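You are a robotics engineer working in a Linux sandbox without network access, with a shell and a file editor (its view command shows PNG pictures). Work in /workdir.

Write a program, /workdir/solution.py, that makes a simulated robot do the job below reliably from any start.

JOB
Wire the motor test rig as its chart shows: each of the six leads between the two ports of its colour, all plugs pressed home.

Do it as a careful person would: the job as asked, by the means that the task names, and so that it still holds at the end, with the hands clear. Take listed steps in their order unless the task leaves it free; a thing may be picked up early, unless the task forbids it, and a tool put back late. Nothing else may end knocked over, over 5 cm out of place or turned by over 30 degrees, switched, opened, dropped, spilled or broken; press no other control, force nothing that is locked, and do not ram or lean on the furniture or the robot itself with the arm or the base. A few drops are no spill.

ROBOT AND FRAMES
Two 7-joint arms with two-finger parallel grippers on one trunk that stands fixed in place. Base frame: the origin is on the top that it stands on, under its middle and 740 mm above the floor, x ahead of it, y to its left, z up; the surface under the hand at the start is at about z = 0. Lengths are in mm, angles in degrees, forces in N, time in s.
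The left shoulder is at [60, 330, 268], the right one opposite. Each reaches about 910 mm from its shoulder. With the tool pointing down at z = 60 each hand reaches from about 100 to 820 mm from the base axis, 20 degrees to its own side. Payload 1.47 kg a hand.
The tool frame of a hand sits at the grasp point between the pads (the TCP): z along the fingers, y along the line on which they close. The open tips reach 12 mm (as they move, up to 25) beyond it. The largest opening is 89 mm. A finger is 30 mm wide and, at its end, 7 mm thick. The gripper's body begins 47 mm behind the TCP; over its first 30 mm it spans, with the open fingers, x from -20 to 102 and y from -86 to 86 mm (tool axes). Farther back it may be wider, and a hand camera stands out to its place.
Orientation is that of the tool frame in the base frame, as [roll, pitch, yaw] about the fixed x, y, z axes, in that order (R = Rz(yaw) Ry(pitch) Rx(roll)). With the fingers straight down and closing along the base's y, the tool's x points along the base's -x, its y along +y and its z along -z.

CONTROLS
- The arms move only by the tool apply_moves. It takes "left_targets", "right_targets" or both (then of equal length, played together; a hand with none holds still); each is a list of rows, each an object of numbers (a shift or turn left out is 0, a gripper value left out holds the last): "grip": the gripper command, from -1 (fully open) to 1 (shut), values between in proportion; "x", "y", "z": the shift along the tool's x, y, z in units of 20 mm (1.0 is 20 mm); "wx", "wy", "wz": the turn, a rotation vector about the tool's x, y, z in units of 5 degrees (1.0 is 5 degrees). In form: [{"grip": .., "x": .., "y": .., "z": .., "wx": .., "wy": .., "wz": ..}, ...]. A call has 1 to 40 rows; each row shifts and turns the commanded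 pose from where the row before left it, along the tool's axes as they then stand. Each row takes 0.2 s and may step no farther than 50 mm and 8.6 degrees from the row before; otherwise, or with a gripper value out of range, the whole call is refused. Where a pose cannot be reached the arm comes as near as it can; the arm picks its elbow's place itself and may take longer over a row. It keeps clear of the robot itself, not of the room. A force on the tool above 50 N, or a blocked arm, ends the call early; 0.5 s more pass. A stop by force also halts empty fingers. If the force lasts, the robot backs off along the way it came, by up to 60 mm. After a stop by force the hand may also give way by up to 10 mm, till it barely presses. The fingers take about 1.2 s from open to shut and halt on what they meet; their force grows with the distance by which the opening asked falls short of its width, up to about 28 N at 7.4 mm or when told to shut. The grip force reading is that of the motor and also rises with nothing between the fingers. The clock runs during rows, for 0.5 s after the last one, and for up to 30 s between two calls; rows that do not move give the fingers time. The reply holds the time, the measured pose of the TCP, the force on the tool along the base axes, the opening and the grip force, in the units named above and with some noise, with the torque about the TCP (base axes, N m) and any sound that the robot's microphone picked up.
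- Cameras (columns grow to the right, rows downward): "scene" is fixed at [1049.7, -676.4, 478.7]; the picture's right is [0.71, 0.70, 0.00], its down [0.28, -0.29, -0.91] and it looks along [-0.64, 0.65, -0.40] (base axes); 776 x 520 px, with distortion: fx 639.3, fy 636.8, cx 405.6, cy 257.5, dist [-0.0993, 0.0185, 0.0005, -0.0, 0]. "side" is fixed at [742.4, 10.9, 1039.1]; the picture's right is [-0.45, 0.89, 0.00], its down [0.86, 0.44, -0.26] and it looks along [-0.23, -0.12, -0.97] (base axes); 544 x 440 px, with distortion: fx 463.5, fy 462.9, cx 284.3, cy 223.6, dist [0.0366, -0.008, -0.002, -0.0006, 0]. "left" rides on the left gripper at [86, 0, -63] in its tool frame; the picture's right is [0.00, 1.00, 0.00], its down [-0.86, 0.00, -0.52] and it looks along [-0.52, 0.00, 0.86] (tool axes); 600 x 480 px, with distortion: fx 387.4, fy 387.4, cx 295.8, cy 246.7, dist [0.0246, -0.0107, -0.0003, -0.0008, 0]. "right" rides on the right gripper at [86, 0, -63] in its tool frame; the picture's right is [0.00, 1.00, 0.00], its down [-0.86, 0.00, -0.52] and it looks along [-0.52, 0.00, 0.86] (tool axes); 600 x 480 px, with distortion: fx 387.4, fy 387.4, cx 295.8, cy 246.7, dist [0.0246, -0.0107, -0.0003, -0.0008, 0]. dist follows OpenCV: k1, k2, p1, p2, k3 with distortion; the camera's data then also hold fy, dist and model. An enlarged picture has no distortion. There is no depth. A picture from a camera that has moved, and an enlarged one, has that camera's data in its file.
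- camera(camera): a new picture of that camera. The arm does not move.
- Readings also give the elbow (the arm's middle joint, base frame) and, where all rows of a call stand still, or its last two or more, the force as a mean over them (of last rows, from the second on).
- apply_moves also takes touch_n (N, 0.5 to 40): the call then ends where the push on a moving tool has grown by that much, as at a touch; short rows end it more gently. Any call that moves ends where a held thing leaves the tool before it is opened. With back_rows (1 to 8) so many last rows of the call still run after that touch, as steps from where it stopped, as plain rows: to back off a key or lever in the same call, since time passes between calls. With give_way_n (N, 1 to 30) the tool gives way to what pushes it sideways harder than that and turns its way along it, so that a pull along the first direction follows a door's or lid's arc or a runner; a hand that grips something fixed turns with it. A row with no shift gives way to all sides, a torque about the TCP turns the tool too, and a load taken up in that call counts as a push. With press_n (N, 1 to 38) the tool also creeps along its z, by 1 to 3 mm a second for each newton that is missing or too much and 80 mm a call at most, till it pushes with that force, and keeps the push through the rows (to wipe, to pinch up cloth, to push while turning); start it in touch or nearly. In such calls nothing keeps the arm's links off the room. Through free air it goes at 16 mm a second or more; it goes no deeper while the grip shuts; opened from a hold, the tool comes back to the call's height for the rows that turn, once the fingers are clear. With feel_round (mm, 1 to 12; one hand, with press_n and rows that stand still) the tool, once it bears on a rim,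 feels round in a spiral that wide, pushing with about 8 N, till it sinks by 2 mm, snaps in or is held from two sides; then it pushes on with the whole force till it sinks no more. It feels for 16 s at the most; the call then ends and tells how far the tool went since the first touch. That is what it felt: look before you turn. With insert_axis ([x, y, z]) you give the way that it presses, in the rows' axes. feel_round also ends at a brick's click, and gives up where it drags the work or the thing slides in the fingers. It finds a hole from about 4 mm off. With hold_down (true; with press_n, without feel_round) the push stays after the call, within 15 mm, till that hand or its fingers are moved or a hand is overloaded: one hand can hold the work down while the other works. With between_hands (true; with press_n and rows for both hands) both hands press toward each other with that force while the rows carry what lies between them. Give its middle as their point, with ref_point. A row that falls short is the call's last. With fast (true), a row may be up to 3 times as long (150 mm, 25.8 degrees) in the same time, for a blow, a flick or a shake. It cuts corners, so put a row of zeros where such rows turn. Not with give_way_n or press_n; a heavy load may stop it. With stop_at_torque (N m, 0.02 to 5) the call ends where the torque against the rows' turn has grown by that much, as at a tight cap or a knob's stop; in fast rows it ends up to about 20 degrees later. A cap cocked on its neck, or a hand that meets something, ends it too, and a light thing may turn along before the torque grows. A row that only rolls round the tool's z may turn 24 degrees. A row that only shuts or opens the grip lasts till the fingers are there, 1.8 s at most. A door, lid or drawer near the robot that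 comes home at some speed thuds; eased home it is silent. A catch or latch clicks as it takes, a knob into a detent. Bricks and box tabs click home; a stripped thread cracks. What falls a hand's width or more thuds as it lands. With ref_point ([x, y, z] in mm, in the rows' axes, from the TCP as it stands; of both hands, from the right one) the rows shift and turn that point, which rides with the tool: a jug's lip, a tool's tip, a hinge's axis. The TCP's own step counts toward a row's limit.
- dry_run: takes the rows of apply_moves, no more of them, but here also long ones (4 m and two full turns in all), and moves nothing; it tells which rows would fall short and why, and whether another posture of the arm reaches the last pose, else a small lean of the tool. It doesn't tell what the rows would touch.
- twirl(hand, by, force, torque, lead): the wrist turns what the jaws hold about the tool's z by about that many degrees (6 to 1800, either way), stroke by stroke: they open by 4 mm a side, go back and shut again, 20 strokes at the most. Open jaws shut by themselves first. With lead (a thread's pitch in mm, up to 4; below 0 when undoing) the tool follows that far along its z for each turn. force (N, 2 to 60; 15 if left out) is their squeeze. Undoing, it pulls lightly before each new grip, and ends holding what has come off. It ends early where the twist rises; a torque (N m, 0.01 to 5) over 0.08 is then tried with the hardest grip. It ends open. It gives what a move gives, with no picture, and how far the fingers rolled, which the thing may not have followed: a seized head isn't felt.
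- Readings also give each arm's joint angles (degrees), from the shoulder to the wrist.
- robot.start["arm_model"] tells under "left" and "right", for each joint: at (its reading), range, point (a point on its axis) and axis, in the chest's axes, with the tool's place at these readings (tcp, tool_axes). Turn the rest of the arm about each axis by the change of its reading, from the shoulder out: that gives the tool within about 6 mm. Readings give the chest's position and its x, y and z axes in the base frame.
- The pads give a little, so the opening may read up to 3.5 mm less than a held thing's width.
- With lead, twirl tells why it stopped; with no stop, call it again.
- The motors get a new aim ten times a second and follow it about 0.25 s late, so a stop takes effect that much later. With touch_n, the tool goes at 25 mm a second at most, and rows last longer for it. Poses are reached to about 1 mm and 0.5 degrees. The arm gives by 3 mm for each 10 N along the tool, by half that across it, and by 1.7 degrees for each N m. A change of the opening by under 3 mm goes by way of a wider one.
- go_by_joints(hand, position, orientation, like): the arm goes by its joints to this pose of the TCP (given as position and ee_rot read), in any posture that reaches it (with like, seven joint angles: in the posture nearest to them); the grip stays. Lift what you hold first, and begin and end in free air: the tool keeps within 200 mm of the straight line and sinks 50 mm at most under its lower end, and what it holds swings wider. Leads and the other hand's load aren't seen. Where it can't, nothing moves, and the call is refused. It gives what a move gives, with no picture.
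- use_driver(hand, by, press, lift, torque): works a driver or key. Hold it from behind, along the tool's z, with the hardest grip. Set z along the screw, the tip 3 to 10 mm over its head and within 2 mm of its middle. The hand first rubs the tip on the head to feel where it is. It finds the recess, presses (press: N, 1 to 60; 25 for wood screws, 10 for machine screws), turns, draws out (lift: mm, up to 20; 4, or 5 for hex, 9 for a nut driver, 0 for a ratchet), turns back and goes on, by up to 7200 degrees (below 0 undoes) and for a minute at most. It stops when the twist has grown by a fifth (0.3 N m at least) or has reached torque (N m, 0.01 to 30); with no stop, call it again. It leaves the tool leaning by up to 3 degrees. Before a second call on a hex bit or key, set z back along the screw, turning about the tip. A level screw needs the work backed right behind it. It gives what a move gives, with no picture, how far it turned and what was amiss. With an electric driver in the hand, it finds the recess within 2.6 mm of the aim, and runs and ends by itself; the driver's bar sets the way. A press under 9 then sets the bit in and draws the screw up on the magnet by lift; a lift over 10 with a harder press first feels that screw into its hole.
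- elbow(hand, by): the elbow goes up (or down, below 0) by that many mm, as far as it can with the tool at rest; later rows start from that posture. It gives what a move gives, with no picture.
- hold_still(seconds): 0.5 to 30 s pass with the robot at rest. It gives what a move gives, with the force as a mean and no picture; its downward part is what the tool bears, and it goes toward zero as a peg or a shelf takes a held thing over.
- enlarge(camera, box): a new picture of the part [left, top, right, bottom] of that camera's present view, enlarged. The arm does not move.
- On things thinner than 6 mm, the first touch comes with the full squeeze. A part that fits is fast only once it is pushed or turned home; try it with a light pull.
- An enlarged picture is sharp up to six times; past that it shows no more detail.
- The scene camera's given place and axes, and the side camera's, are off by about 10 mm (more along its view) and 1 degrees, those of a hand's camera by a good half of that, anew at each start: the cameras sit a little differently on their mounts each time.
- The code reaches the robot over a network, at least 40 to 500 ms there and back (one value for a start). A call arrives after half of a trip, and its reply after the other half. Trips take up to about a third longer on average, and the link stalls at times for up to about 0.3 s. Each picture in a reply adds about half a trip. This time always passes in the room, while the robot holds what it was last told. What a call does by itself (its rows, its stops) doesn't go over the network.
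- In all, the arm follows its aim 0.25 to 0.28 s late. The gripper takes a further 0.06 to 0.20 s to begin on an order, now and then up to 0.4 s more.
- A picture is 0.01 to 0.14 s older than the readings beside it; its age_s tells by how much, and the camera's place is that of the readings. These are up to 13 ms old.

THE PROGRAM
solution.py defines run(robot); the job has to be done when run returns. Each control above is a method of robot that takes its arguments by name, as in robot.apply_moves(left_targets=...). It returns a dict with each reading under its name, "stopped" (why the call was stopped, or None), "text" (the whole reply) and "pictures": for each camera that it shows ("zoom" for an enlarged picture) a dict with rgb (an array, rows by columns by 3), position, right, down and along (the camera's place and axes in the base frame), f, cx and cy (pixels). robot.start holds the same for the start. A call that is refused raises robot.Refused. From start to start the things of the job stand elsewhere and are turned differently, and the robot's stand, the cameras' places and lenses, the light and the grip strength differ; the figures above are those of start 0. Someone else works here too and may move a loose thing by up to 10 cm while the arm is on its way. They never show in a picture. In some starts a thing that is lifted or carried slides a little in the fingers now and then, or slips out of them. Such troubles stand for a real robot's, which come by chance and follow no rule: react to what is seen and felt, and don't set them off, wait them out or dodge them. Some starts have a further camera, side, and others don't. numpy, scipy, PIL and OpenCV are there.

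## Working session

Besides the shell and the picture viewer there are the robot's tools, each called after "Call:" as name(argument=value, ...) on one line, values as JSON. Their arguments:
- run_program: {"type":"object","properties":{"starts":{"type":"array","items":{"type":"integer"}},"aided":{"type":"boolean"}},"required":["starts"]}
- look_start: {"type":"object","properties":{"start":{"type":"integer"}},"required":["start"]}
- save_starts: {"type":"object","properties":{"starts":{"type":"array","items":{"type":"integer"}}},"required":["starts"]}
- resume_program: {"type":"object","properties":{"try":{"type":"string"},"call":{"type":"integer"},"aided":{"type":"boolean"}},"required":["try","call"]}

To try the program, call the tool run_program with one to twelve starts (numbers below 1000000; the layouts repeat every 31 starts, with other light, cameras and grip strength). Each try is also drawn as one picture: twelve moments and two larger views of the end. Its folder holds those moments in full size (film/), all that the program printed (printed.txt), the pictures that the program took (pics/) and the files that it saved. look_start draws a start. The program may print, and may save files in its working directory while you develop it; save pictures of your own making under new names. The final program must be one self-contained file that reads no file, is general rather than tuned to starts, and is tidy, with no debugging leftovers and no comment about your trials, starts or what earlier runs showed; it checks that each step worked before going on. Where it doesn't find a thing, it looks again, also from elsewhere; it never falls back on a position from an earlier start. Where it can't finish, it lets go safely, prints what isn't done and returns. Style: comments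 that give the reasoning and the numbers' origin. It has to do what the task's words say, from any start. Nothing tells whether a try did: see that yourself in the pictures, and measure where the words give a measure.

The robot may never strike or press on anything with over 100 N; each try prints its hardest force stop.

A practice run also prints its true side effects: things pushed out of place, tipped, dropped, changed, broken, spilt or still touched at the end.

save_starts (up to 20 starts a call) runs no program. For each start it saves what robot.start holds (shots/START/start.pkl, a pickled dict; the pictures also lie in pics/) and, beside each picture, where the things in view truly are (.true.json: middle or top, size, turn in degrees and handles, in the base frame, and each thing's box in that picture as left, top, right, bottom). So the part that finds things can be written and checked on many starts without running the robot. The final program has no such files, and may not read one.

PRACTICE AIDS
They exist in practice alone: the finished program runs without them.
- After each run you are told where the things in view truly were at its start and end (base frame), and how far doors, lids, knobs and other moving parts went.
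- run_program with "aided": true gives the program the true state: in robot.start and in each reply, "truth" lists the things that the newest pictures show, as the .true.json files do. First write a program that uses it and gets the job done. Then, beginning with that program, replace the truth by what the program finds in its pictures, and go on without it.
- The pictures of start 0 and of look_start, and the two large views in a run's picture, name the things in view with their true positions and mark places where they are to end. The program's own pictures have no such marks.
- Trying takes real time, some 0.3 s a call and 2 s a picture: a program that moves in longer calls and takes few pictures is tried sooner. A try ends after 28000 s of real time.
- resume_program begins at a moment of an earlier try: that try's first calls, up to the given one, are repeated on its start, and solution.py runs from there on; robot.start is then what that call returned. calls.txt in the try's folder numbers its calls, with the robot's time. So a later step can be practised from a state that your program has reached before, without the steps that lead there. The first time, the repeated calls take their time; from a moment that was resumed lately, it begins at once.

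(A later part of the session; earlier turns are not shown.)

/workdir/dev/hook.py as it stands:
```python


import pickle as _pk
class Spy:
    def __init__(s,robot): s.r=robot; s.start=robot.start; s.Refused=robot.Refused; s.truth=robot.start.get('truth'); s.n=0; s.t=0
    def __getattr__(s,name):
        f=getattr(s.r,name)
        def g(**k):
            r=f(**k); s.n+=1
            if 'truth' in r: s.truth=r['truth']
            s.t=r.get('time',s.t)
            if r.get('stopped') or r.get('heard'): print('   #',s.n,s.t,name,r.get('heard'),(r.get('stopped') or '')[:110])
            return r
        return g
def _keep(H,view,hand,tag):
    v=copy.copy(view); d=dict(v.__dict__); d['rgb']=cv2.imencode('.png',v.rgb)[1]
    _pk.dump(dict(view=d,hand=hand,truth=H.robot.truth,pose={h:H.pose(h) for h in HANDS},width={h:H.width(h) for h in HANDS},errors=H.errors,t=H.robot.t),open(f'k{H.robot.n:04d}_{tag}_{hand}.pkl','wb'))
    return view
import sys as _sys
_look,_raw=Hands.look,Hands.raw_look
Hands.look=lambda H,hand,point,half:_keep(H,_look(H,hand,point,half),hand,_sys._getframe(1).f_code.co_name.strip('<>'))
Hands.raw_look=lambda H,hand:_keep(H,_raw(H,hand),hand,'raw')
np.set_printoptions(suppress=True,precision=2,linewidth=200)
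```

```bash
cd /workdir; ls; cat build.sh; wc -l src/*.py dev/*.py; cat src/00_head.py src/10_rig.py
```

```text
build.sh
dev
mont.py
pics
runs
shots
solution.py
src
start0
v
#!/bin/bash
cd /workdir
if [ "$1" = final ]; then cat src/*.py > solution.py; else cat src/*.py dev/hook.py dev/trace.py "$@" > solution.py; fi
python -c "import solution" && wc -l solution.py
  153 src/00_head.py
  108 src/10_rig.py
  191 src/20_plug.py
   91 src/30_find.py
  162 src/50_hands.py
   49 src/60_survey.py
  420 src/70_job.py
   42 dev/ba0.py
    8 dev/collect.py
   35 dev/env.py
    6 dev/first_white.py
   23 dev/hook.py
   14 dev/kk.py
   48 dev/lib0.py
   75 dev/lib1.py
  118 dev/skel.py
   16 dev/t_cal.py
   18 dev/t_chart.py
   17 dev/t_col.py
   27 dev/t_dim.py
   17 dev/t_held.py
    9 dev/t_rig.py
   18 dev/t_tab.py
   40 dev/trace.py
   42 dev/vis0.py
 1747 total
"""Wire the motor test rig: six leads, twelve plugs, each pressed home.

The plugs lie flat but go in upright, and the sockets stand too close for a
hand lying on its side.  A lifted lead, though, lets its free plug hang pin
down.  So one hand lifts the lead, the other takes the hanging plug in a grip
fit for plugging, the first lets go and takes the other end the same way, and
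then each hand presses its plug home on its own side of the rig.

Lengths are in mm, angles in degrees, all in the base frame unless noted.
"""
import copy
import math
from collections import namedtuple

import cv2
import numpy as np
from scipy.optimize import least_squares
from scipy.spatial.transform import Rotation

HANDS = ("left", "right")
SIDE = {"left": 1, "right": -1}
OTHER = {"left": "right", "right": "left"}
UP = np.array([0.0, 0.0, 1.0])

# The rig's build, triangulated from hand-camera pictures: each lead's socket
# for the left and for the right hand.  x runs to the rig's front and y to its
# left, from the controller's blue socket; z is the height over the bench.
# The order sweeps from the rear row to the front one: the hands lean to the
# front, so they always lean away from the leads that already stand.
SOCKETS = {
    "red": {"left": (2, -68, 33.5), "right": (15, -116, 36.5)},
    "blue": {"left": (-12, 78, 31.5), "right": (0, 0, 33.5)},
    "black": {"left": (34, -68, 33.5), "right": (45, -116, 36.5)},
    "yellow": {"left": (16, 78, 31.5), "right": (30, 0, 33.5)},
    "orange": {"left": (44, 78, 31.5), "right": (60, 0, 33.5)},
    "white": {"left": (74, 78, 31.5), "right": (62, -42, 33.5)},
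}
SOCKET_POINTS = np.array([p for pair in SOCKETS.values() for p in pair.values()], float)

# The fingers: their tips end 25.3 mm past the TCP when nearly shut (found by
# touching the bench), and they are 30 mm wide.
FINGER_TIP = 25.3
FINGER_HALF = 15.0
# The hand leans this far from an upright plug, towards its camera.  With less
# the cable would run into the palm, with more the camera would touch the rig.
LEAN = 28.0


# ---------------------------------------------------------------- geometry

def unit(v):
    v = np.asarray(v, float)
    return v / np.linalg.norm(v, axis=-1, keepdims=True)


def turn(vector):
    """Rotation matrix of a rotation vector in degrees."""
    return Rotation.from_rotvec(vector, degrees=True).as_matrix()


def turn_of(matrix):
    return Rotation.from_matrix(matrix).as_rotvec(degrees=True)


def turn_onto(a, b):
    """The smallest rotation that takes the direction a to the direction b."""
    axis = np.cross(a, b)
    size = np.linalg.norm(axis)
    return turn(axis / max(size, 1e-9) * math.degrees(math.atan2(size, a @ b)))


def heading(angle):
    return np.array([math.cos(math.radians(angle)), math.sin(math.radians(angle)), 0.0])


def bearing(v):
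    return math.degrees(math.atan2(v[1], v[0]))


def wrap(angle, period=360.0):
    return (angle + period / 2) % period - period / 2


def attitude(azimuth, lean=0.0):
    """Tool axes with the camera towards azimuth and the hand leaning that way."""
    s, c = math.sin(math.radians(lean)), math.cos(math.radians(lean))
    x = c * heading(azimuth) - s * UP
    z = -s * heading(azimuth) - c * UP
    return np.stack([x, np.cross(z, x), z], axis=1)


class View:
    """A picture with its camera: place, axes (rows: right, down, along) and lens."""

    def __init__(self, picture):
        self.rgb = picture["rgb"]
        self.place = np.array(picture["position"], float)
        self.axes = Rotation.from_matrix([picture[k] for k in ("right", "down", "along")]).as_matrix()
        self.focal = np.array([picture["f"], picture.get("fy", picture["f"])], float)
        self.centre = np.array([picture["cx"], picture["cy"]], float)
        self.dist = np.array(picture.get("dist", np.zeros(5)), float)
        self.covers = []

    def corrected(self, errors):
        """The view with its camera's errors put right: shift, turn (camera axes) and focal length in %."""
        view = copy.copy(self)
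        view.place = self.place + errors[:3] @ self.axes
        view.axes = turn(errors[3:6]) @ self.axes
        view.focal = self.focal * (1 + errors[6] / 100)
        return view

    def depth(self, points):
        return (np.asarray(points, float) - self.place) @ self.axes[2]

    def project(self, points):
        c = (np.asarray(points, float) - self.place) @ self.axes.T
        depth = np.maximum(c[..., 2], 1e-3)
        x, y = c[..., 0] / depth, c[..., 1] / depth
        k1, k2, p1, p2, k3 = self.dist
        # The lens model holds only within the picture; capped, it can't fold back into it.
        r = np.minimum(x * x + y * y, 1.5)
        gain = 1 + r * (k1 + r * (k2 + r * k3))
        bent = [x * gain + 2 * p1 * x * y + p2 * (r + 2 * x * x),
                y * gain + 2 * p2 * x * y + p1 * (r + 2 * y * y)]
        return np.stack(bent, axis=-1) * self.focal + self.centre

    def shows(self, points, margin=0):
        uv = self.project(points)
        return np.all((uv >= margin) & (uv <= np.array(self.rgb.shape[1::-1]) - 1 - margin), axis=-1)

    def sample(self, points):
        """The colours seen at a 2D array of points."""
        uv = self.project(points).astype(np.float32)
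        return cv2.remap(self.rgb, uv[..., 0], uv[..., 1], cv2.INTER_LINEAR,
                         borderMode=cv2.BORDER_REPLICATE).astype(np.float32)


def level_grid(centre, half_x, half_y, step):
    """Points of a level plane round centre; rows run along x, columns along y."""
    x, y = np.meshgrid(np.arange(-half_x, half_x + step / 2, step),
                       np.arange(-half_y, half_y + step / 2, step), indexing="ij")
    return np.stack([x, y, np.zeros_like(x)], axis=-1) + centre


def shifted(image, rows, columns):
    """The image read that many pixels further on, with zeros past its border."""
    move = np.float32([[1, 0, -columns], [0, 1, -rows]])
    return cv2.warpAffine(image, move, image.shape[1::-1])


def blur(image, sigma):
    return cv2.GaussianBlur(image, (0, 0), sigma)


# ------------------------------------------------------------------ the rig

def rig_to_base(rig, points):
    """rig is (x, y, yaw)."""
    return np.asarray(points, float) @ turn(UP * rig[2]).T + [rig[0], rig[1], 0.0]


def ring_map(top):
    """How much each pixel of a top view (1 mm each) is like the middle of a socket.

    A socket is a 15 mm ring round a 7 mm hole.  Glare can turn the hole white,
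    so only its evenness all round and its contrast count, not its colour.
    """
    top = blur(top, 0.7)
    ways = [heading(a)[:2] for a in range(0, 360, 30)]
    ring = np.array([shifted(top, *(5.9 * w)) for w in ways])
    outside = np.array([shifted(top, *(9.2 * w)) for w in ways])
    mean = ring.mean(axis=0)
    uneven = np.linalg.norm(ring - mean, axis=-1).mean(axis=0)
    hole = np.linalg.norm(top - mean, axis=-1)
    rim = np.median(np.linalg.norm(outside - ring, axis=-1), axis=0)
    contrast = np.sqrt(hole * (rim + 5))
    return np.clip(contrast / (uneven + 6) - 1, 0, 2).astype(np.float32) / 2


def match_rig(view, centre, reach, yaws):
    """Slide the pattern of sockets over the view; gives their places and how many matched.

    An uncalibrated camera is up to 10 mm off along its view, hence the scales.
    """
    middle = SOCKET_POINTS.mean(axis=0)
    grid = level_grid(np.array([centre[0], centre[1], middle[2]]), reach[0] + 70, reach[1] + 125, 1.0)
    rings = ring_map(view.sample(grid)) * view.shows(grid, 8)
    rings = blur(cv2.dilate(rings, np.ones((4, 4), np.uint8)), 1.0)
    best = (-1.0, None)
    for yaw in yaws:
        for scale in (0.96, 0.98, 1.0, 1.02, 1.04):
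            offsets = scale * (SOCKET_POINTS - middle) @ turn(UP * yaw).T
            score = sum(shifted(rings, *np.round(o[:2])) for o in offsets)
            peak = np.unravel_index(np.argmax(score), score.shape)
            if score[peak] > best[0]:
                best = (score[peak], grid[peak] + offsets)
    return best[1], best[0]


def ring_centre(view, guess):
    """The exact middle of a socket: the point round which its picture is most even."""
    step = 0.25
    offsets = level_grid(np.zeros(3), 11, 11, step)
    radius = np.maximum(np.linalg.norm(offsets, axis=-1), 1e-6)
    band = (radius / step).astype(int).ravel()
    used = (radius > 2) & (radius < 8.7)
    outward = (offsets[..., :2] / radius[..., None])[used]
    radii = (np.arange(band.max() + 1) + 0.5) * step
    centre = np.array(guess, float)
    for sigma in (1.2,) * 4 + (0.7,) * 3 + (0.35,) * 3:
        patch = blur(view.sample(offsets + centre), sigma / step)
        slopes, misfits = [], []
        for channel in np.moveaxis(patch, -1, 0):
            profile = np.bincount(band, channel.ravel()) / np.maximum(np.bincount(band), 1)
            slopes.append(-np.interp(radius[used], radii, np.gradient(profile, step))[:, None] * outward)
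            misfits.append(channel[used] - np.interp(radius[used], radii, profile))
        slopes, misfits = np.vstack(slopes), np.concatenate(misfits)
        centre[:2] += np.clip(np.linalg.lstsq(slopes, misfits, rcond=None)[0], -1, 1)
    # A true ring leaves little unexplained; the flat socket's slot leaves a bit more.
    if misfits.std() > 0.7 * (patch[used] - patch[used].mean(axis=0)).std():
        return None
    return centre


def sight_sockets(view, guesses):
    """(socket number, pixel) for each socket that is clearly seen near its guess."""
    sightings = []
    for number, guess in enumerate(guesses):
        if view.shows(guess, 20):
            centre = ring_centre(view, guess)
            if centre is not None and np.linalg.norm(centre - guess) < 4:
                sightings.append((number, view.project(centre)))
    return sightings


def solve_rig(sightings, rig):
    """The rig's pose and both cameras' errors from (hand, raw view, sightings).

    Gives them with the median misfit in pixels.  The weak priors are the
    stated mount errors (some 6 mm and 0.6 degrees) and 1.5 % for the lens.
    """
    def misfit(v):
        errors = dict(zip(HANDS, v[3:].reshape(2, 7)))
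        parts = []
        for hand, view, seen in sightings:
            points = rig_to_base(v[:3], SOCKET_POINTS[[number for number, _ in seen]])
            parts.append((view.corrected(errors[hand]).project(points) - [uv for _, uv in seen]).ravel())
        return np.concatenate(parts + [0.3 * (v[3:].reshape(2, 7) / [6, 6, 6, 0.6, 0.6, 0.6, 1.5]).ravel()])

    start = least_squares(misfit, np.r_[rig, np.zeros(14)], loss="soft_l1").x
    v = least_squares(misfit, start, loss="cauchy", f_scale=0.5).x
    return v[:3], dict(zip(HANDS, v[3:].reshape(2, 7))), np.median(np.abs(misfit(v)[:-14]))


def rig_from_sockets(points):
    """The rig's rough pose from the places of all its sockets."""
    ends = (SOCKET_POINTS[2] - SOCKET_POINTS[1], points[2] - points[1])
    yaw = wrap(bearing(ends[1]) - bearing(ends[0]))
    origin = points.mean(axis=0) - turn(UP * yaw) @ SOCKET_POINTS.mean(axis=0)
    return np.array([origin[0], origin[1], yaw])
```

```bash
cd /workdir; cat src/20_plug.py src/30_find.py
```

```text
# ------------------------------------------------------- a plug's exact pose

def solid(section, levels):
    """The corners of a convex part: its cross-section scaled at each (height, scale)."""
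    return np.array([[scale * x, scale * y, height] for height, scale in levels for x, y in section])


def polygon(count, radius):
    return [radius * heading((corner + 0.5) * 360 / count)[:2] for corner in range(count)]


def oblong(width, thickness, bevel):
    corner = [(width / 2, thickness / 2 - bevel), (width / 2 - bevel, thickness / 2)]
    return [(sx * x, sy * y) for x, y in corner for sx in (1, -1) for sy in (1, -1)]


# A plug's frame sits in the face that meets the socket, with z along the pin
# and x along a flat plug's width.  The sizes were taken from enlarged pictures.
# parts are pin, body and strain relief; the cable only hides the relief's end.
Shape = namedtuple("Shape", "parts cable pin width thickness")
BANANA = Shape([solid(polygon(12, 2.15), [(0, 1), (11.3, 1), (12.4, 0.72), (13, 0.3)]),
                solid(polygon(8, 6.5), [(0, 0.92), (-0.6, 1), (-19.3, 1), (-19.9, 0.92)]),
                solid(polygon(12, 1), [(-20, 4.1), (-28, 2.65)])],
               solid(polygon(8, 2.6), [(-27, 1), (-40, 1)]), 13.0, 12.0, 12.0)
FLAT = Shape([solid(oblong(8.5, 2.7, 0.5), [(0, 1), (7, 1)]),
              solid(oblong(14, 10, 1), [(0, 1), (-20, 1)]),
              solid(polygon(12, 1), [(-20, 4.1), (-28, 2.65)])],
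             solid(polygon(8, 2.6), [(-27, 1), (-40, 1)]), 7.0, 14.0, 10.0)
SHAPES = {colour: FLAT if colour == "white" else BANANA for colour in SOCKETS}

Plug = namedtuple("Plug", "face axes score", defaults=[0.0])


def outline(shape, plug, eye, covers=()):
    """Points along the plug's silhouette as seen from eye, their tangents and weights.

    They are in the plug's frame.  covers are the corners of convex things, such
    as fingers, that hide what is behind them.  Short stretches (tip, shoulders)
    weigh more, since they are what tells a plug from any two parallel lines.
    """
    eye = (eye - plug.face) @ plug.axes
    along = unit(-eye)
    across = unit(np.cross(along, UP + 1e-3))
    screen = np.stack([across, np.cross(along, across)], axis=1) * np.linalg.norm(eye)

    def flatten(points):
        return ((points - eye) @ screen / ((points - eye) @ along)[:, None]).astype(np.float32)

    body = shape.parts[1].mean(axis=0)
    things = shape.parts + [shape.cable]
    for cover in covers:
        cover = (cover - plug.face) @ plug.axes
        if (cover[:4].mean(axis=0) - body) @ along < -3 and np.min((cover - eye) @ along) > 10:
            things.append(cover)
    hulls = [cv2.convexHull(flatten(thing)) for thing in things]
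    points, tangents, stretches = [], [], []
    for number, part in enumerate(shape.parts):
        ring = part[cv2.convexHull(flatten(part), returnPoints=False).ravel()]
        ring = np.vstack([ring, ring[:1]])
        run = np.r_[0, np.cumsum(np.linalg.norm(np.diff(flatten(ring), axis=0), axis=1))]
        marks = np.arange(0.3, run[-1], 0.7)
        spots = np.stack([np.interp(marks, run, ring[:, axis]) for axis in range(3)], axis=1)
        ways = unit(np.diff(ring, axis=0)[np.searchsorted(run, marks) - 1])
        free = [all(cv2.pointPolygonTest(hull, (float(u), float(v)), True) < -0.15
                    for other, hull in enumerate(hulls) if other != number) for u, v in flatten(spots)]
        points.append(spots[free])
        tangents.append(ways[free])
        end = (np.abs(ways[:, 2]) < 0.9) * (1 + (spots[:, 2] > part[:, 2].mean()))
        stretches.append((6 * number + 2 * end + (spots @ across > 0))[free])
    stretches = np.concatenate(stretches)
    return np.concatenate(points), np.concatenate(tangents), 4 / (np.bincount(stretches)[stretches] + 4.0)


def edge_field(image, sigma):
    """Each pixel's edge direction as (cos, sin) of twice its angle, 1 long on an edge's crest.

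    Edges count alike whether strong or faint, light or dark side in: a plug
    may be black on a dark rig or white on the pale bench.  Steps of less than
    about 3 % in brightness fade out, as they could be grain.
    """
    image = blur(np.log(image.astype(np.float32) + 25), sigma)
    dx, dy = (cv2.Sobel(image, cv2.CV_32F, *order) / 8 for order in ((1, 0), (0, 1)))
    xx, yy, xy = (dx * dx).sum(axis=-1), (dy * dy).sum(axis=-1), (dx * dy).sum(axis=-1)
    crest = cv2.dilate(xx + yy, np.ones((2 * int(1.5 * sigma) + 1,) * 2, np.uint8))
    scale = np.sqrt((xx + yy) * crest) + (0.02 / sigma) ** 2
    return np.dstack([(yy - xx) / scale, -2 * xy / scale])


def doubled(ways):
    """2D directions as (cos, sin) of twice their angle."""
    x, y = np.moveaxis(unit(ways), -1, 0)
    return np.stack([x * x - y * y, 2 * x * y], axis=-1)


def refine(views, shape, plug, shifts, turns, frame=np.eye(3)):
    """The pose near plug whose silhouette best lies on the edges in one or two views.

    Swarms of poses are tried, each round drawn about the best of the last, on
    ever sharper edges.  shifts (mm) and turns (degrees) are the first swarm's
    spread along and about the axes of frame.  The score is 1 for a perfect fit
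    and stays under about 0.55 on clutter.
    """
    random = np.random.default_rng(0)
    # Two lines of sight miss each other by a few tenths of a mm; that gap is a seventh unknown.
    gap, gaps = 0.0, [np.zeros(3)]
    if len(views) == 2:
        normal = unit(np.cross(plug.face - views[0].place, plug.face - views[1].place))
        gaps = [normal, -normal]
    spread = np.diag(np.square(np.r_[shifts, turns, 0.3]))
    least = np.diag(np.square(np.minimum(np.r_[shifts, turns, 0.3], [0.4, 0.4, 0.4, 2, 2, 2, 0.2])))
    fields = [edge_field(view.rgb, 1.3) for view in views]
    pivot = shape.parts[1].mean(axis=0)
    for width in [w for w in (1.6, 0.9, 0.5) if w < 0.7 * max(shifts)] + [0.3, 0.15]:
        soft = [blur(f, width * v.focal[0] / max(v.depth(plug.face), 60)) for v, f in zip(views, fields)]
        for _ in range(4):
            steps = random.multivariate_normal(np.zeros(7), spread + least * width ** 2, 300)
            steps[0] = 0
            steps[:, 6] = np.clip(steps[:, 6], -1 - gap, 1 - gap)
            axes = turn(steps[:, 3:6] @ frame.T) @ plug.axes
            faces = plug.face + steps[:, :3] @ frame.T + (plug.axes - axes) @ pivot
            sums = np.zeros(len(steps))
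            for view, field, way in zip(views, soft, gaps):
                points, tangents, weights = outline(shape, plug, view.place, view.covers)
                if len(points):
                    moved = faces + np.outer(gap + steps[:, 6], way)
                    sums += agreement(view, field, points, tangents, moved, axes) @ np.sqrt(weights)
            best = np.argsort(-sums)[:25]
            spread = 0.3 * spread + 0.7 * steps[best].T @ steps[best] / len(best)
            mean = steps[best[:8]].mean(axis=0)
            plug, gap = Plug(faces[best[:8]].mean(axis=0), turn(frame @ mean[3:6]) @ plug.axes), gap + mean[6]
    scores = []
    for view, field, way in zip(views, fields, gaps):
        points, tangents, weights = outline(shape, plug, view.place, view.covers)
        near = plug.face + gap * way + 0.3 * np.vstack([np.zeros(3), view.axes[:2], -view.axes[:2]])
        scores.append(0 if len(points) < 15 else np.average(
            agreement(view, field, points, tangents, near, plug.axes[None]).max(axis=0), weights=weights))
    return plug._replace(score=min(scores))


def best_fit(views, shape, guesses, shifts, turns, frame=np.eye(3)):
    return max((refine(views, shape, guess, shifts, turns, frame) for guess in guesses), key=lambda fit: fit.score)


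def agreement(view, field, points, tangents, faces, axes):
    """For each pose and outline point: 1 on an edge that runs its way, -1 on one across it."""
    placed = faces[:, None] + points @ axes.transpose(0, 2, 1)
    uv = view.project(placed).astype(np.float32)
    ways = doubled(view.project(placed[0] + 0.1 * tangents @ axes[0].T) - view.project(placed[0]))
    return (cv2.remap(field, uv[..., 0], uv[..., 1], cv2.INTER_LINEAR) * ways).sum(axis=-1)


def scan(view, grid, shape, poses, count, wanted=1.0):
    """The count best places for the plug in the plane of grid, from its outline alone.

    poses are the turns and depths to try, each with the face on the line of
    sight to the grid's middle.  wanted weighs the grid's points by their colour.
    """
    middle = grid[grid.shape[0] // 2, grid.shape[1] // 2]
    plane = np.stack([grid[1, 0] - grid[0, 0], grid[0, 1] - grid[0, 0]])
    normal = unit(np.cross(*plane))
    step = np.linalg.norm(plane[0])
    field = blur(edge_field(view.sample(grid), 0.8) * view.shows(grid, 2)[..., None].astype(np.float32), 0.5 / step)

    def cast(points):
        rays = points - view.place
        hits = view.place + rays * ((middle - view.place) @ normal / (rays @ normal))[..., None]
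        return ((hits - middle) @ plane.T / step ** 2)[..., ::-1]

    maps = []
    for plug in poses:
        points, tangents, weights = outline(shape, plug, view.place)
        spots = cast(plug.face + points @ plug.axes.T)
        ways = doubled(cast(plug.face + (points + 0.1 * tangents) @ plug.axes.T) - spots)
        reach = int(np.abs(spots).max()) + 2
        stencil = np.zeros((2 * reach + 1, 2 * reach + 1, 2), np.float32)
        np.add.at(stencil, tuple(np.round(spots + reach).astype(int).T[::-1]), ways * (weights / weights.sum())[:, None])
        score = sum(cv2.filter2D(field[..., c], -1, stencil[..., c], borderType=cv2.BORDER_CONSTANT) for c in (0, 1))
        if np.ndim(wanted):
            score *= shifted(wanted, *cast(plug.face + plug.axes @ shape.parts[1].mean(axis=0))[::-1])
        maps.append(score)
    best, which = np.max(maps, axis=0), np.argmax(maps, axis=0)
    found = []
    for _ in range(count):
        peak = np.unravel_index(np.argmax(best), best.shape)
        plug = poses[which[peak]]
        nearer = (plug.face - view.place) @ normal / ((middle - view.place) @ normal)
        found.append(Plug(view.place + nearer * (grid[peak] - view.place), plug.axes, best[peak]))
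        cv2.circle(best, (int(peak[1]), int(peak[0])), int(5 / step), -1, -1)
    return found


# ------------------------------------------------------------ finding plugs

# Hue of each lead against the bench, as the bearing of (log red/green, log green/blue).
HUES = {"red": 0, "orange": 45, "yellow": 86, "blue": -125}


def has_colour(rgb, bench, colour):
    """Which pixels have the lead's colour; judged against the bench, to cancel light and cast."""
    ratio = np.log((rgb + 8) / (bench + 8))
    warm, bright = ratio[..., 0] - ratio[..., 1], ratio[..., 1] - ratio[..., 2]
    coloured = np.hypot(warm, bright) > 0.33
    if colour not in HUES:
        return ~coloured & ((ratio.max(axis=-1) < -0.35) == (colour == "black"))
    off = {name: np.abs(wrap(np.degrees(np.arctan2(bright, warm)) - hue)) for name, hue in HUES.items()}
    return coloured & (off[colour] <= np.minimum(35, np.min(list(off.values()), axis=0)))


def body_middle(plug):
    return plug.face - 10 * plug.axes[:, 2]


def colour_share(view, plug, bench, colour):
    """The share of the plug's body that has the colour."""
    along, across = np.meshgrid(np.arange(-7, 8), np.arange(-4, 5))
    side = unit(np.cross(plug.axes[:, 2], plug.face - view.place))
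    points = body_middle(plug) + along[..., None] * plug.axes[:, 2] + across[..., None] * side
    return has_colour(view.sample(points), bench, colour).mean()


def lying(angle):
    """The axes of a plug that lies flat with its pin towards angle."""
    return np.stack([heading(angle + 90), UP, heading(angle)], axis=1)


def standing(angle=0.0):
    """The axes of a plug that points down with its width towards angle."""
    return np.stack([heading(angle), heading(angle - 90), -UP], axis=1)


def scan_bench(view, centre, reach, colour, heights):
    """Likely places of the colour's plugs, lying within reach of centre at these heights."""
    grid = level_grid(centre, *reach, 1.0)
    top = view.sample(grid)
    bench = np.median(top[view.shows(grid)], axis=0)
    coloured = has_colour(top, bench, colour).astype(np.float32)
    # A plug is a small patch of its colour, unlike the motor or the model car; only white is like the bench.
    wanted = blur(coloured, 2.5) * (1 if colour == "white" else np.clip(2.5 - 2.5 * blur(coloured, 9), 0, 1))
    sight = (centre - view.place) / (centre - view.place)[2]
    poses = [Plug(centre + sight * (height - centre[2]), lying(angle))
             for height in heights for angle in np.arange(0, 360, 7.5)]
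    return scan(view, grid, SHAPES[colour], poses, 4, wanted), bench


def fit_lying(views, shape, guess):
    """The exact pose of a plug on the bench; it may rest askew on another lead."""
    guesses = [guess._replace(face=guess.face + shift * guess.axes[:, 2]) for shift in (0, 3, -3)]
    return best_fit(views, shape, guesses, (1.5, 2, 2), (4, 4, 8), guess.axes)


def scan_air(view, centre, reach, shape):
    """Likely places of a plug that hangs within reach of centre; the depth is only rough."""
    sight = unit(centre - view.place)
    across = unit(np.cross(sight, UP))
    plane = level_grid(np.zeros(3), reach + 30, reach + 12, 0.7)
    grid = centre + plane[..., :1] * np.cross(sight, across) + plane[..., 1:2] * across
    rolls = (0, 35, 90) if shape is FLAT else (11,)
    poses = [Plug(view.place + (centre - view.place) * depth,
                  turn(np.cross(UP, across) * tilt) @ standing(bearing(across) + roll))
             for depth in 1.08 ** np.arange(-round(reach / 16), round(reach / 16) + 1)
             for tilt in (-14, -7, 0, 7, 14) for roll in rolls]
    return scan(view, grid, shape, poses, 3)


def fit_hanging(views, shape, candidates):
    """The pose of a hanging plug from its likely places in two views, or None."""
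    pairs = []
    for a in candidates[0]:
        for b in candidates[1]:
            rays = np.stack([unit(a.face - views[0].place), -unit(b.face - views[1].place)], axis=1)
            lengths = np.linalg.lstsq(rays, views[1].place - views[0].place, rcond=None)[0]
            ends = (views[0].place + lengths[0] * rays[:, 0], views[1].place - lengths[1] * rays[:, 1])
            if np.linalg.norm(ends[0] - ends[1]) < 6 and np.linalg.norm(ends[1] - b.face) < 45:
                pairs.append((a.score + b.score, np.mean(ends, axis=0), unit(a.axes[:, 2] + b.axes[:, 2])))
    if not pairs:
        return None
    _, face, pin = max(pairs, key=lambda pair: pair[0])
    guesses = [Plug(face, turn_onto(-UP, pin) @ standing(roll))
               for roll in (range(0, 180, 30) if shape is FLAT else (0, 22))]
    return best_fit(views, shape, guesses, (2, 2, 2), (5, 5, 10))
```

```bash
cd /workdir; cat src/50_hands.py src/60_survey.py
```

```text
# ---------------------------------------------------------------- the hands

class Setback(Exception):
    """A step did not work out; the caller takes stock and tries again."""


def swing_between(start, end):
    """The turn about the vertical between two attitudes, by way of the front.

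    The wrist's end stop lies with the camera towards the shoulder.
    """
    swing = bearing(end[:, 0]) - bearing(start[:, 0])
    return wrap(swing) if abs(wrap(swing)) < 20 else swing


class Hands:
    """Moves, grips and pictures in base-frame terms."""

    def __init__(self, robot):
        self.robot = robot
        self.reading = robot.start
        self.aim = {hand: self.pose(hand) for hand in HANDS}
        self.errors = {hand: np.zeros(7) for hand in HANDS}
        self.sounds = []
        # One view of each camera with the tool's pose then: it tells where the camera rides.
        self.first = {hand: (self.raw_look(hand), self.pose(hand)) for hand in HANDS}

    def pose(self, hand):
        angles = self.reading[hand + "_ee_rot"]
        return (np.array(self.reading[hand + "_position"], float),
                Rotation.from_euler("xyz", angles, degrees=True).as_matrix())

    def width(self, hand):
        return self.reading[hand + "_gripper_width"]

    def send(self, rows, **options):
        """One call of apply_moves; gives why it was stopped, or None."""
        self.reading = self.robot.apply_moves(**{h + "_targets": r for h, r in rows.items()}, **options)
        self.sounds.append(str(self.reading.get("heard", "")))
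        return self.reading["stopped"]

    def rows_to(self, hand, goal, shares):
        """Rows along the straight line to goal, with the turn about the vertical kept apart."""
        (p0, r0), (p1, r1) = self.aim[hand], goal
        swing = swing_between(r0, r1)
        rest = turn_of(r0.T @ turn(-UP * swing) @ r1)
        rows, p, r = [], p0, r0
        for share in shares:
            p_next, r_next = p0 + share * (p1 - p0), turn(UP * swing * share) @ r0 @ turn(rest * share)
            values = np.r_[r.T @ (p_next - p) / 20, turn_of(r.T @ r_next) / 5]
            rows.append(dict(zip(("x", "y", "z", "wx", "wy", "wz"), map(float, values))))
            p, r = p_next, r_next
        return rows

    def move(self, goals, openings=None, step=45.0, **options):
        """Move hands to (position, axes) together; gives why it was stopped, or None.

        The speed rises and falls as a sine, so that a hanging lead swings
        little; step is the longest row.  Rows may turn 8.6 degrees at most.
        """
        count = 1
        for hand, (position, axes) in goals.items():
            p0, r0 = self.aim[hand]
            swing = swing_between(r0, axes)
            angle = abs(swing) + np.linalg.norm(turn_of(r0.T @ turn(-UP * swing) @ axes))
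            count = max(count, math.ceil(math.pi / 2 * max(np.linalg.norm(position - p0) / step, angle / 8.4)))
        shares = (1 - np.cos(np.pi * np.arange(1, count + 1) / count)) / 2
        rows = {hand: self.rows_to(hand, goal, shares) for hand, goal in goals.items()}
        for hand, opening in (openings or {}).items():
            rows[hand][0]["grip"] = self.grip_value(opening)
        stopped = None
        for first in range(0, count, 40):
            stopped = stopped or self.send({h: r[first:first + 40] for h, r in rows.items()}, **options)
        for hand, goal in goals.items():
            # After a stop, or short of a pose, the robot goes on from where it got to.
            self.aim[hand] = self.pose(hand) if stopped or not self.is_at(hand, goal) else goal
        return stopped

    def unwind(self, hand, position, axes):
        """Go to a pose in the plain posture: elbow up, wrist in the middle of its range.

        An arm may start with its wrist wound either way, and a turn against
        the stop would make it swing its elbow down to the chart.
        """
        angles = Rotation.from_matrix(axes).as_euler("xyz", degrees=True)
        self.reading = self.robot.go_by_joints(hand=hand, position=[float(v) for v in position],
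                                               orientation=[float(v) for v in angles],
                                               like=[20, -10, 0, 105, 0, 85, 30])
        self.aim[hand] = self.pose(hand)

    def is_at(self, hand, goal):
        position, axes = self.pose(hand)
        return np.linalg.norm(position - goal[0]) < 6 and np.linalg.norm(turn_of(axes.T @ goal[1])) < 3

    def go(self, goals, openings=None, step=45.0):
        """A move through free air that has to arrive."""
        stopped = self.move(goals, openings, step)
        if stopped or not all(self.is_at(hand, goal) for hand, goal in goals.items()):
            raise Setback(stopped or "a pose was out of reach")

    def shift(self, hand, by, step=45.0):
        self.go({hand: (self.aim[hand][0] + by, self.aim[hand][1])}, step=step)

    def settle(self, hand, position, tolerance):
        """The joints have about 1 mm of play; trim the aim by what the readings show."""
        for _ in range(3):
            error = position - self.pose(hand)[0]
            if np.linalg.norm(error) < tolerance:
                break
            self.shift(hand, 0.8 * error)

    @staticmethod
    def grip_value(opening):
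        return float(np.clip(1 - opening / 44.5, -1, 1))

    def grip(self, hand, opening):
        self.send({hand: [{"grip": self.grip_value(opening)}]})
        return self.width(hand)

    def wait(self, seconds):
        self.reading = self.robot.hold_still(seconds=seconds)
        self.sounds.append(str(self.reading.get("heard", "")))

    def raw_look(self, hand):
        return View(self.robot.camera(camera=hand)["pictures"][hand])

    def fingers(self):
        """The corners of all four fingers, each tip's first."""
        boxes = []
        for hand in HANDS:
            (p, r), gap = self.pose(hand), self.width(hand) / 2
            for side in (1, -1):
                corners = [[x, side * y, z] for z in (FINGER_TIP, -30)
                           for x in (-FINGER_HALF, FINGER_HALF) for y in (gap, gap + 8)]
                boxes.append(p + corners @ r.T)
        return boxes

    def camera_now(self, hand):
        """The hand's camera where it stands now (with an old picture), for aiming."""
        view, (p0, r0) = self.first[hand]
        p, r = self.pose(hand)
        view = copy.copy(view)
        view.place, view.axes = p + r @ r0.T @ (view.place - p0), view.axes @ r0 @ r.T
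        return view.corrected(self.errors[hand])

    def look(self, hand, point, half):
        """An enlarged picture that reaches half mm up and down from point."""
        camera = self.camera_now(hand)
        size = np.array(camera.rgb.shape[1::-1], float)
        reach = np.minimum(half * camera.focal / max(camera.depth(point), 1) * [1.25, 1], size / 2)
        middle = np.clip(camera.project(point), reach, size - reach)
        box = [int(v) for v in np.r_[np.ceil(middle - reach), middle + reach]]
        view = View(self.robot.enlarge(camera=hand, box=box)["pictures"]["zoom"]).corrected(self.errors[hand])
        view.covers = self.fingers()
        return view

    def viewpoint(self, hand, target, distance, axes):
        """The tool's pose that puts target in the middle of the picture at that distance."""
        view, (p0, r0) = self.first[hand]
        return target - axes @ r0.T @ (view.place - p0 + distance * view.axes[2]), axes



# --------------------------------------------------------------- the survey

def find_rig(hands):
    """The rig's rough pose; a true match scores 9 of 12 or more, clutter under 4."""
    for hand in HANDS:
        points, score = match_rig(hands.first[hand][0], (460, 0), (130, 150), np.arange(-12, 13, 2))
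        if score > 7:
            return rig_from_sockets(points)
    for hand, place in (("left", (460, 60, 0)), ("right", (460, -60, 0)), ("left", (560, 150, 0))):
        hands.go({OTHER[hand]: (np.array([450, -330 * SIDE[hand], 380]), attitude(0))})
        hands.go({hand: hands.viewpoint(hand, np.array(place), 440, attitude(10 * SIDE[hand]))})
        points, score = match_rig(hands.raw_look(hand), place[:2], (180, 200), np.arange(-30, 31, 2))
        if score > 6:
            return rig_from_sockets(points)
    raise Setback("the rig was not found")


def survey(hands):
    """The rig's exact pose; calibrates both hand cameras on its sockets on the way.

    Two far views a quarter turn apart tell a camera's errors from the rig's
    place; a near, leaning one makes them hold where the plugs are handled.
    """
    # 400 mm is well over the chart (250 mm), even though a joint move may sink by 50.
    hands.go({hand: (np.r_[hands.aim[hand][0][:2], 400], hands.aim[hand][1]) for hand in HANDS},
             dict.fromkeys(HANDS, 60))
    for hand in HANDS:
        hands.unwind(hand, [450, 190 * SIDE[hand], 380], attitude(10 * SIDE[hand]))
    rig = find_rig(hands)
    middle = rig_to_base(rig, SOCKET_POINTS.mean(axis=0))
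    sightings = []
    for stations in ([(105, 250, 10, 0), (50, 240, 100, 5)], [(60, 170, 55, LEAN)], [(80, 210, 30, 15)]):
        for offset, distance, azimuth, lean in stations:
            hands.go({hand: hands.viewpoint(hand, middle + [0, offset * SIDE[hand], 0], distance,
                                            attitude(azimuth * SIDE[hand], lean)) for hand in HANDS})
            for hand in HANDS:
                raw = hands.raw_look(hand)
                view = raw.corrected(hands.errors[hand])
                guesses, _ = match_rig(view, middle, (25, 25), rig[2] + np.array([-2, 0, 2]))
                seen = sight_sockets(view, guesses)
                if len(seen) >= 4:
                    sightings.append((hand, raw, seen))
        if sightings:
            rig, hands.errors, misfit = solve_rig(sightings, rig)
            if min(sum(hand == who for who, _, _ in sightings) for hand in HANDS) >= 3 and misfit < 0.5:
                return rig
    raise Setback("the cameras could not be calibrated on the rig")
```

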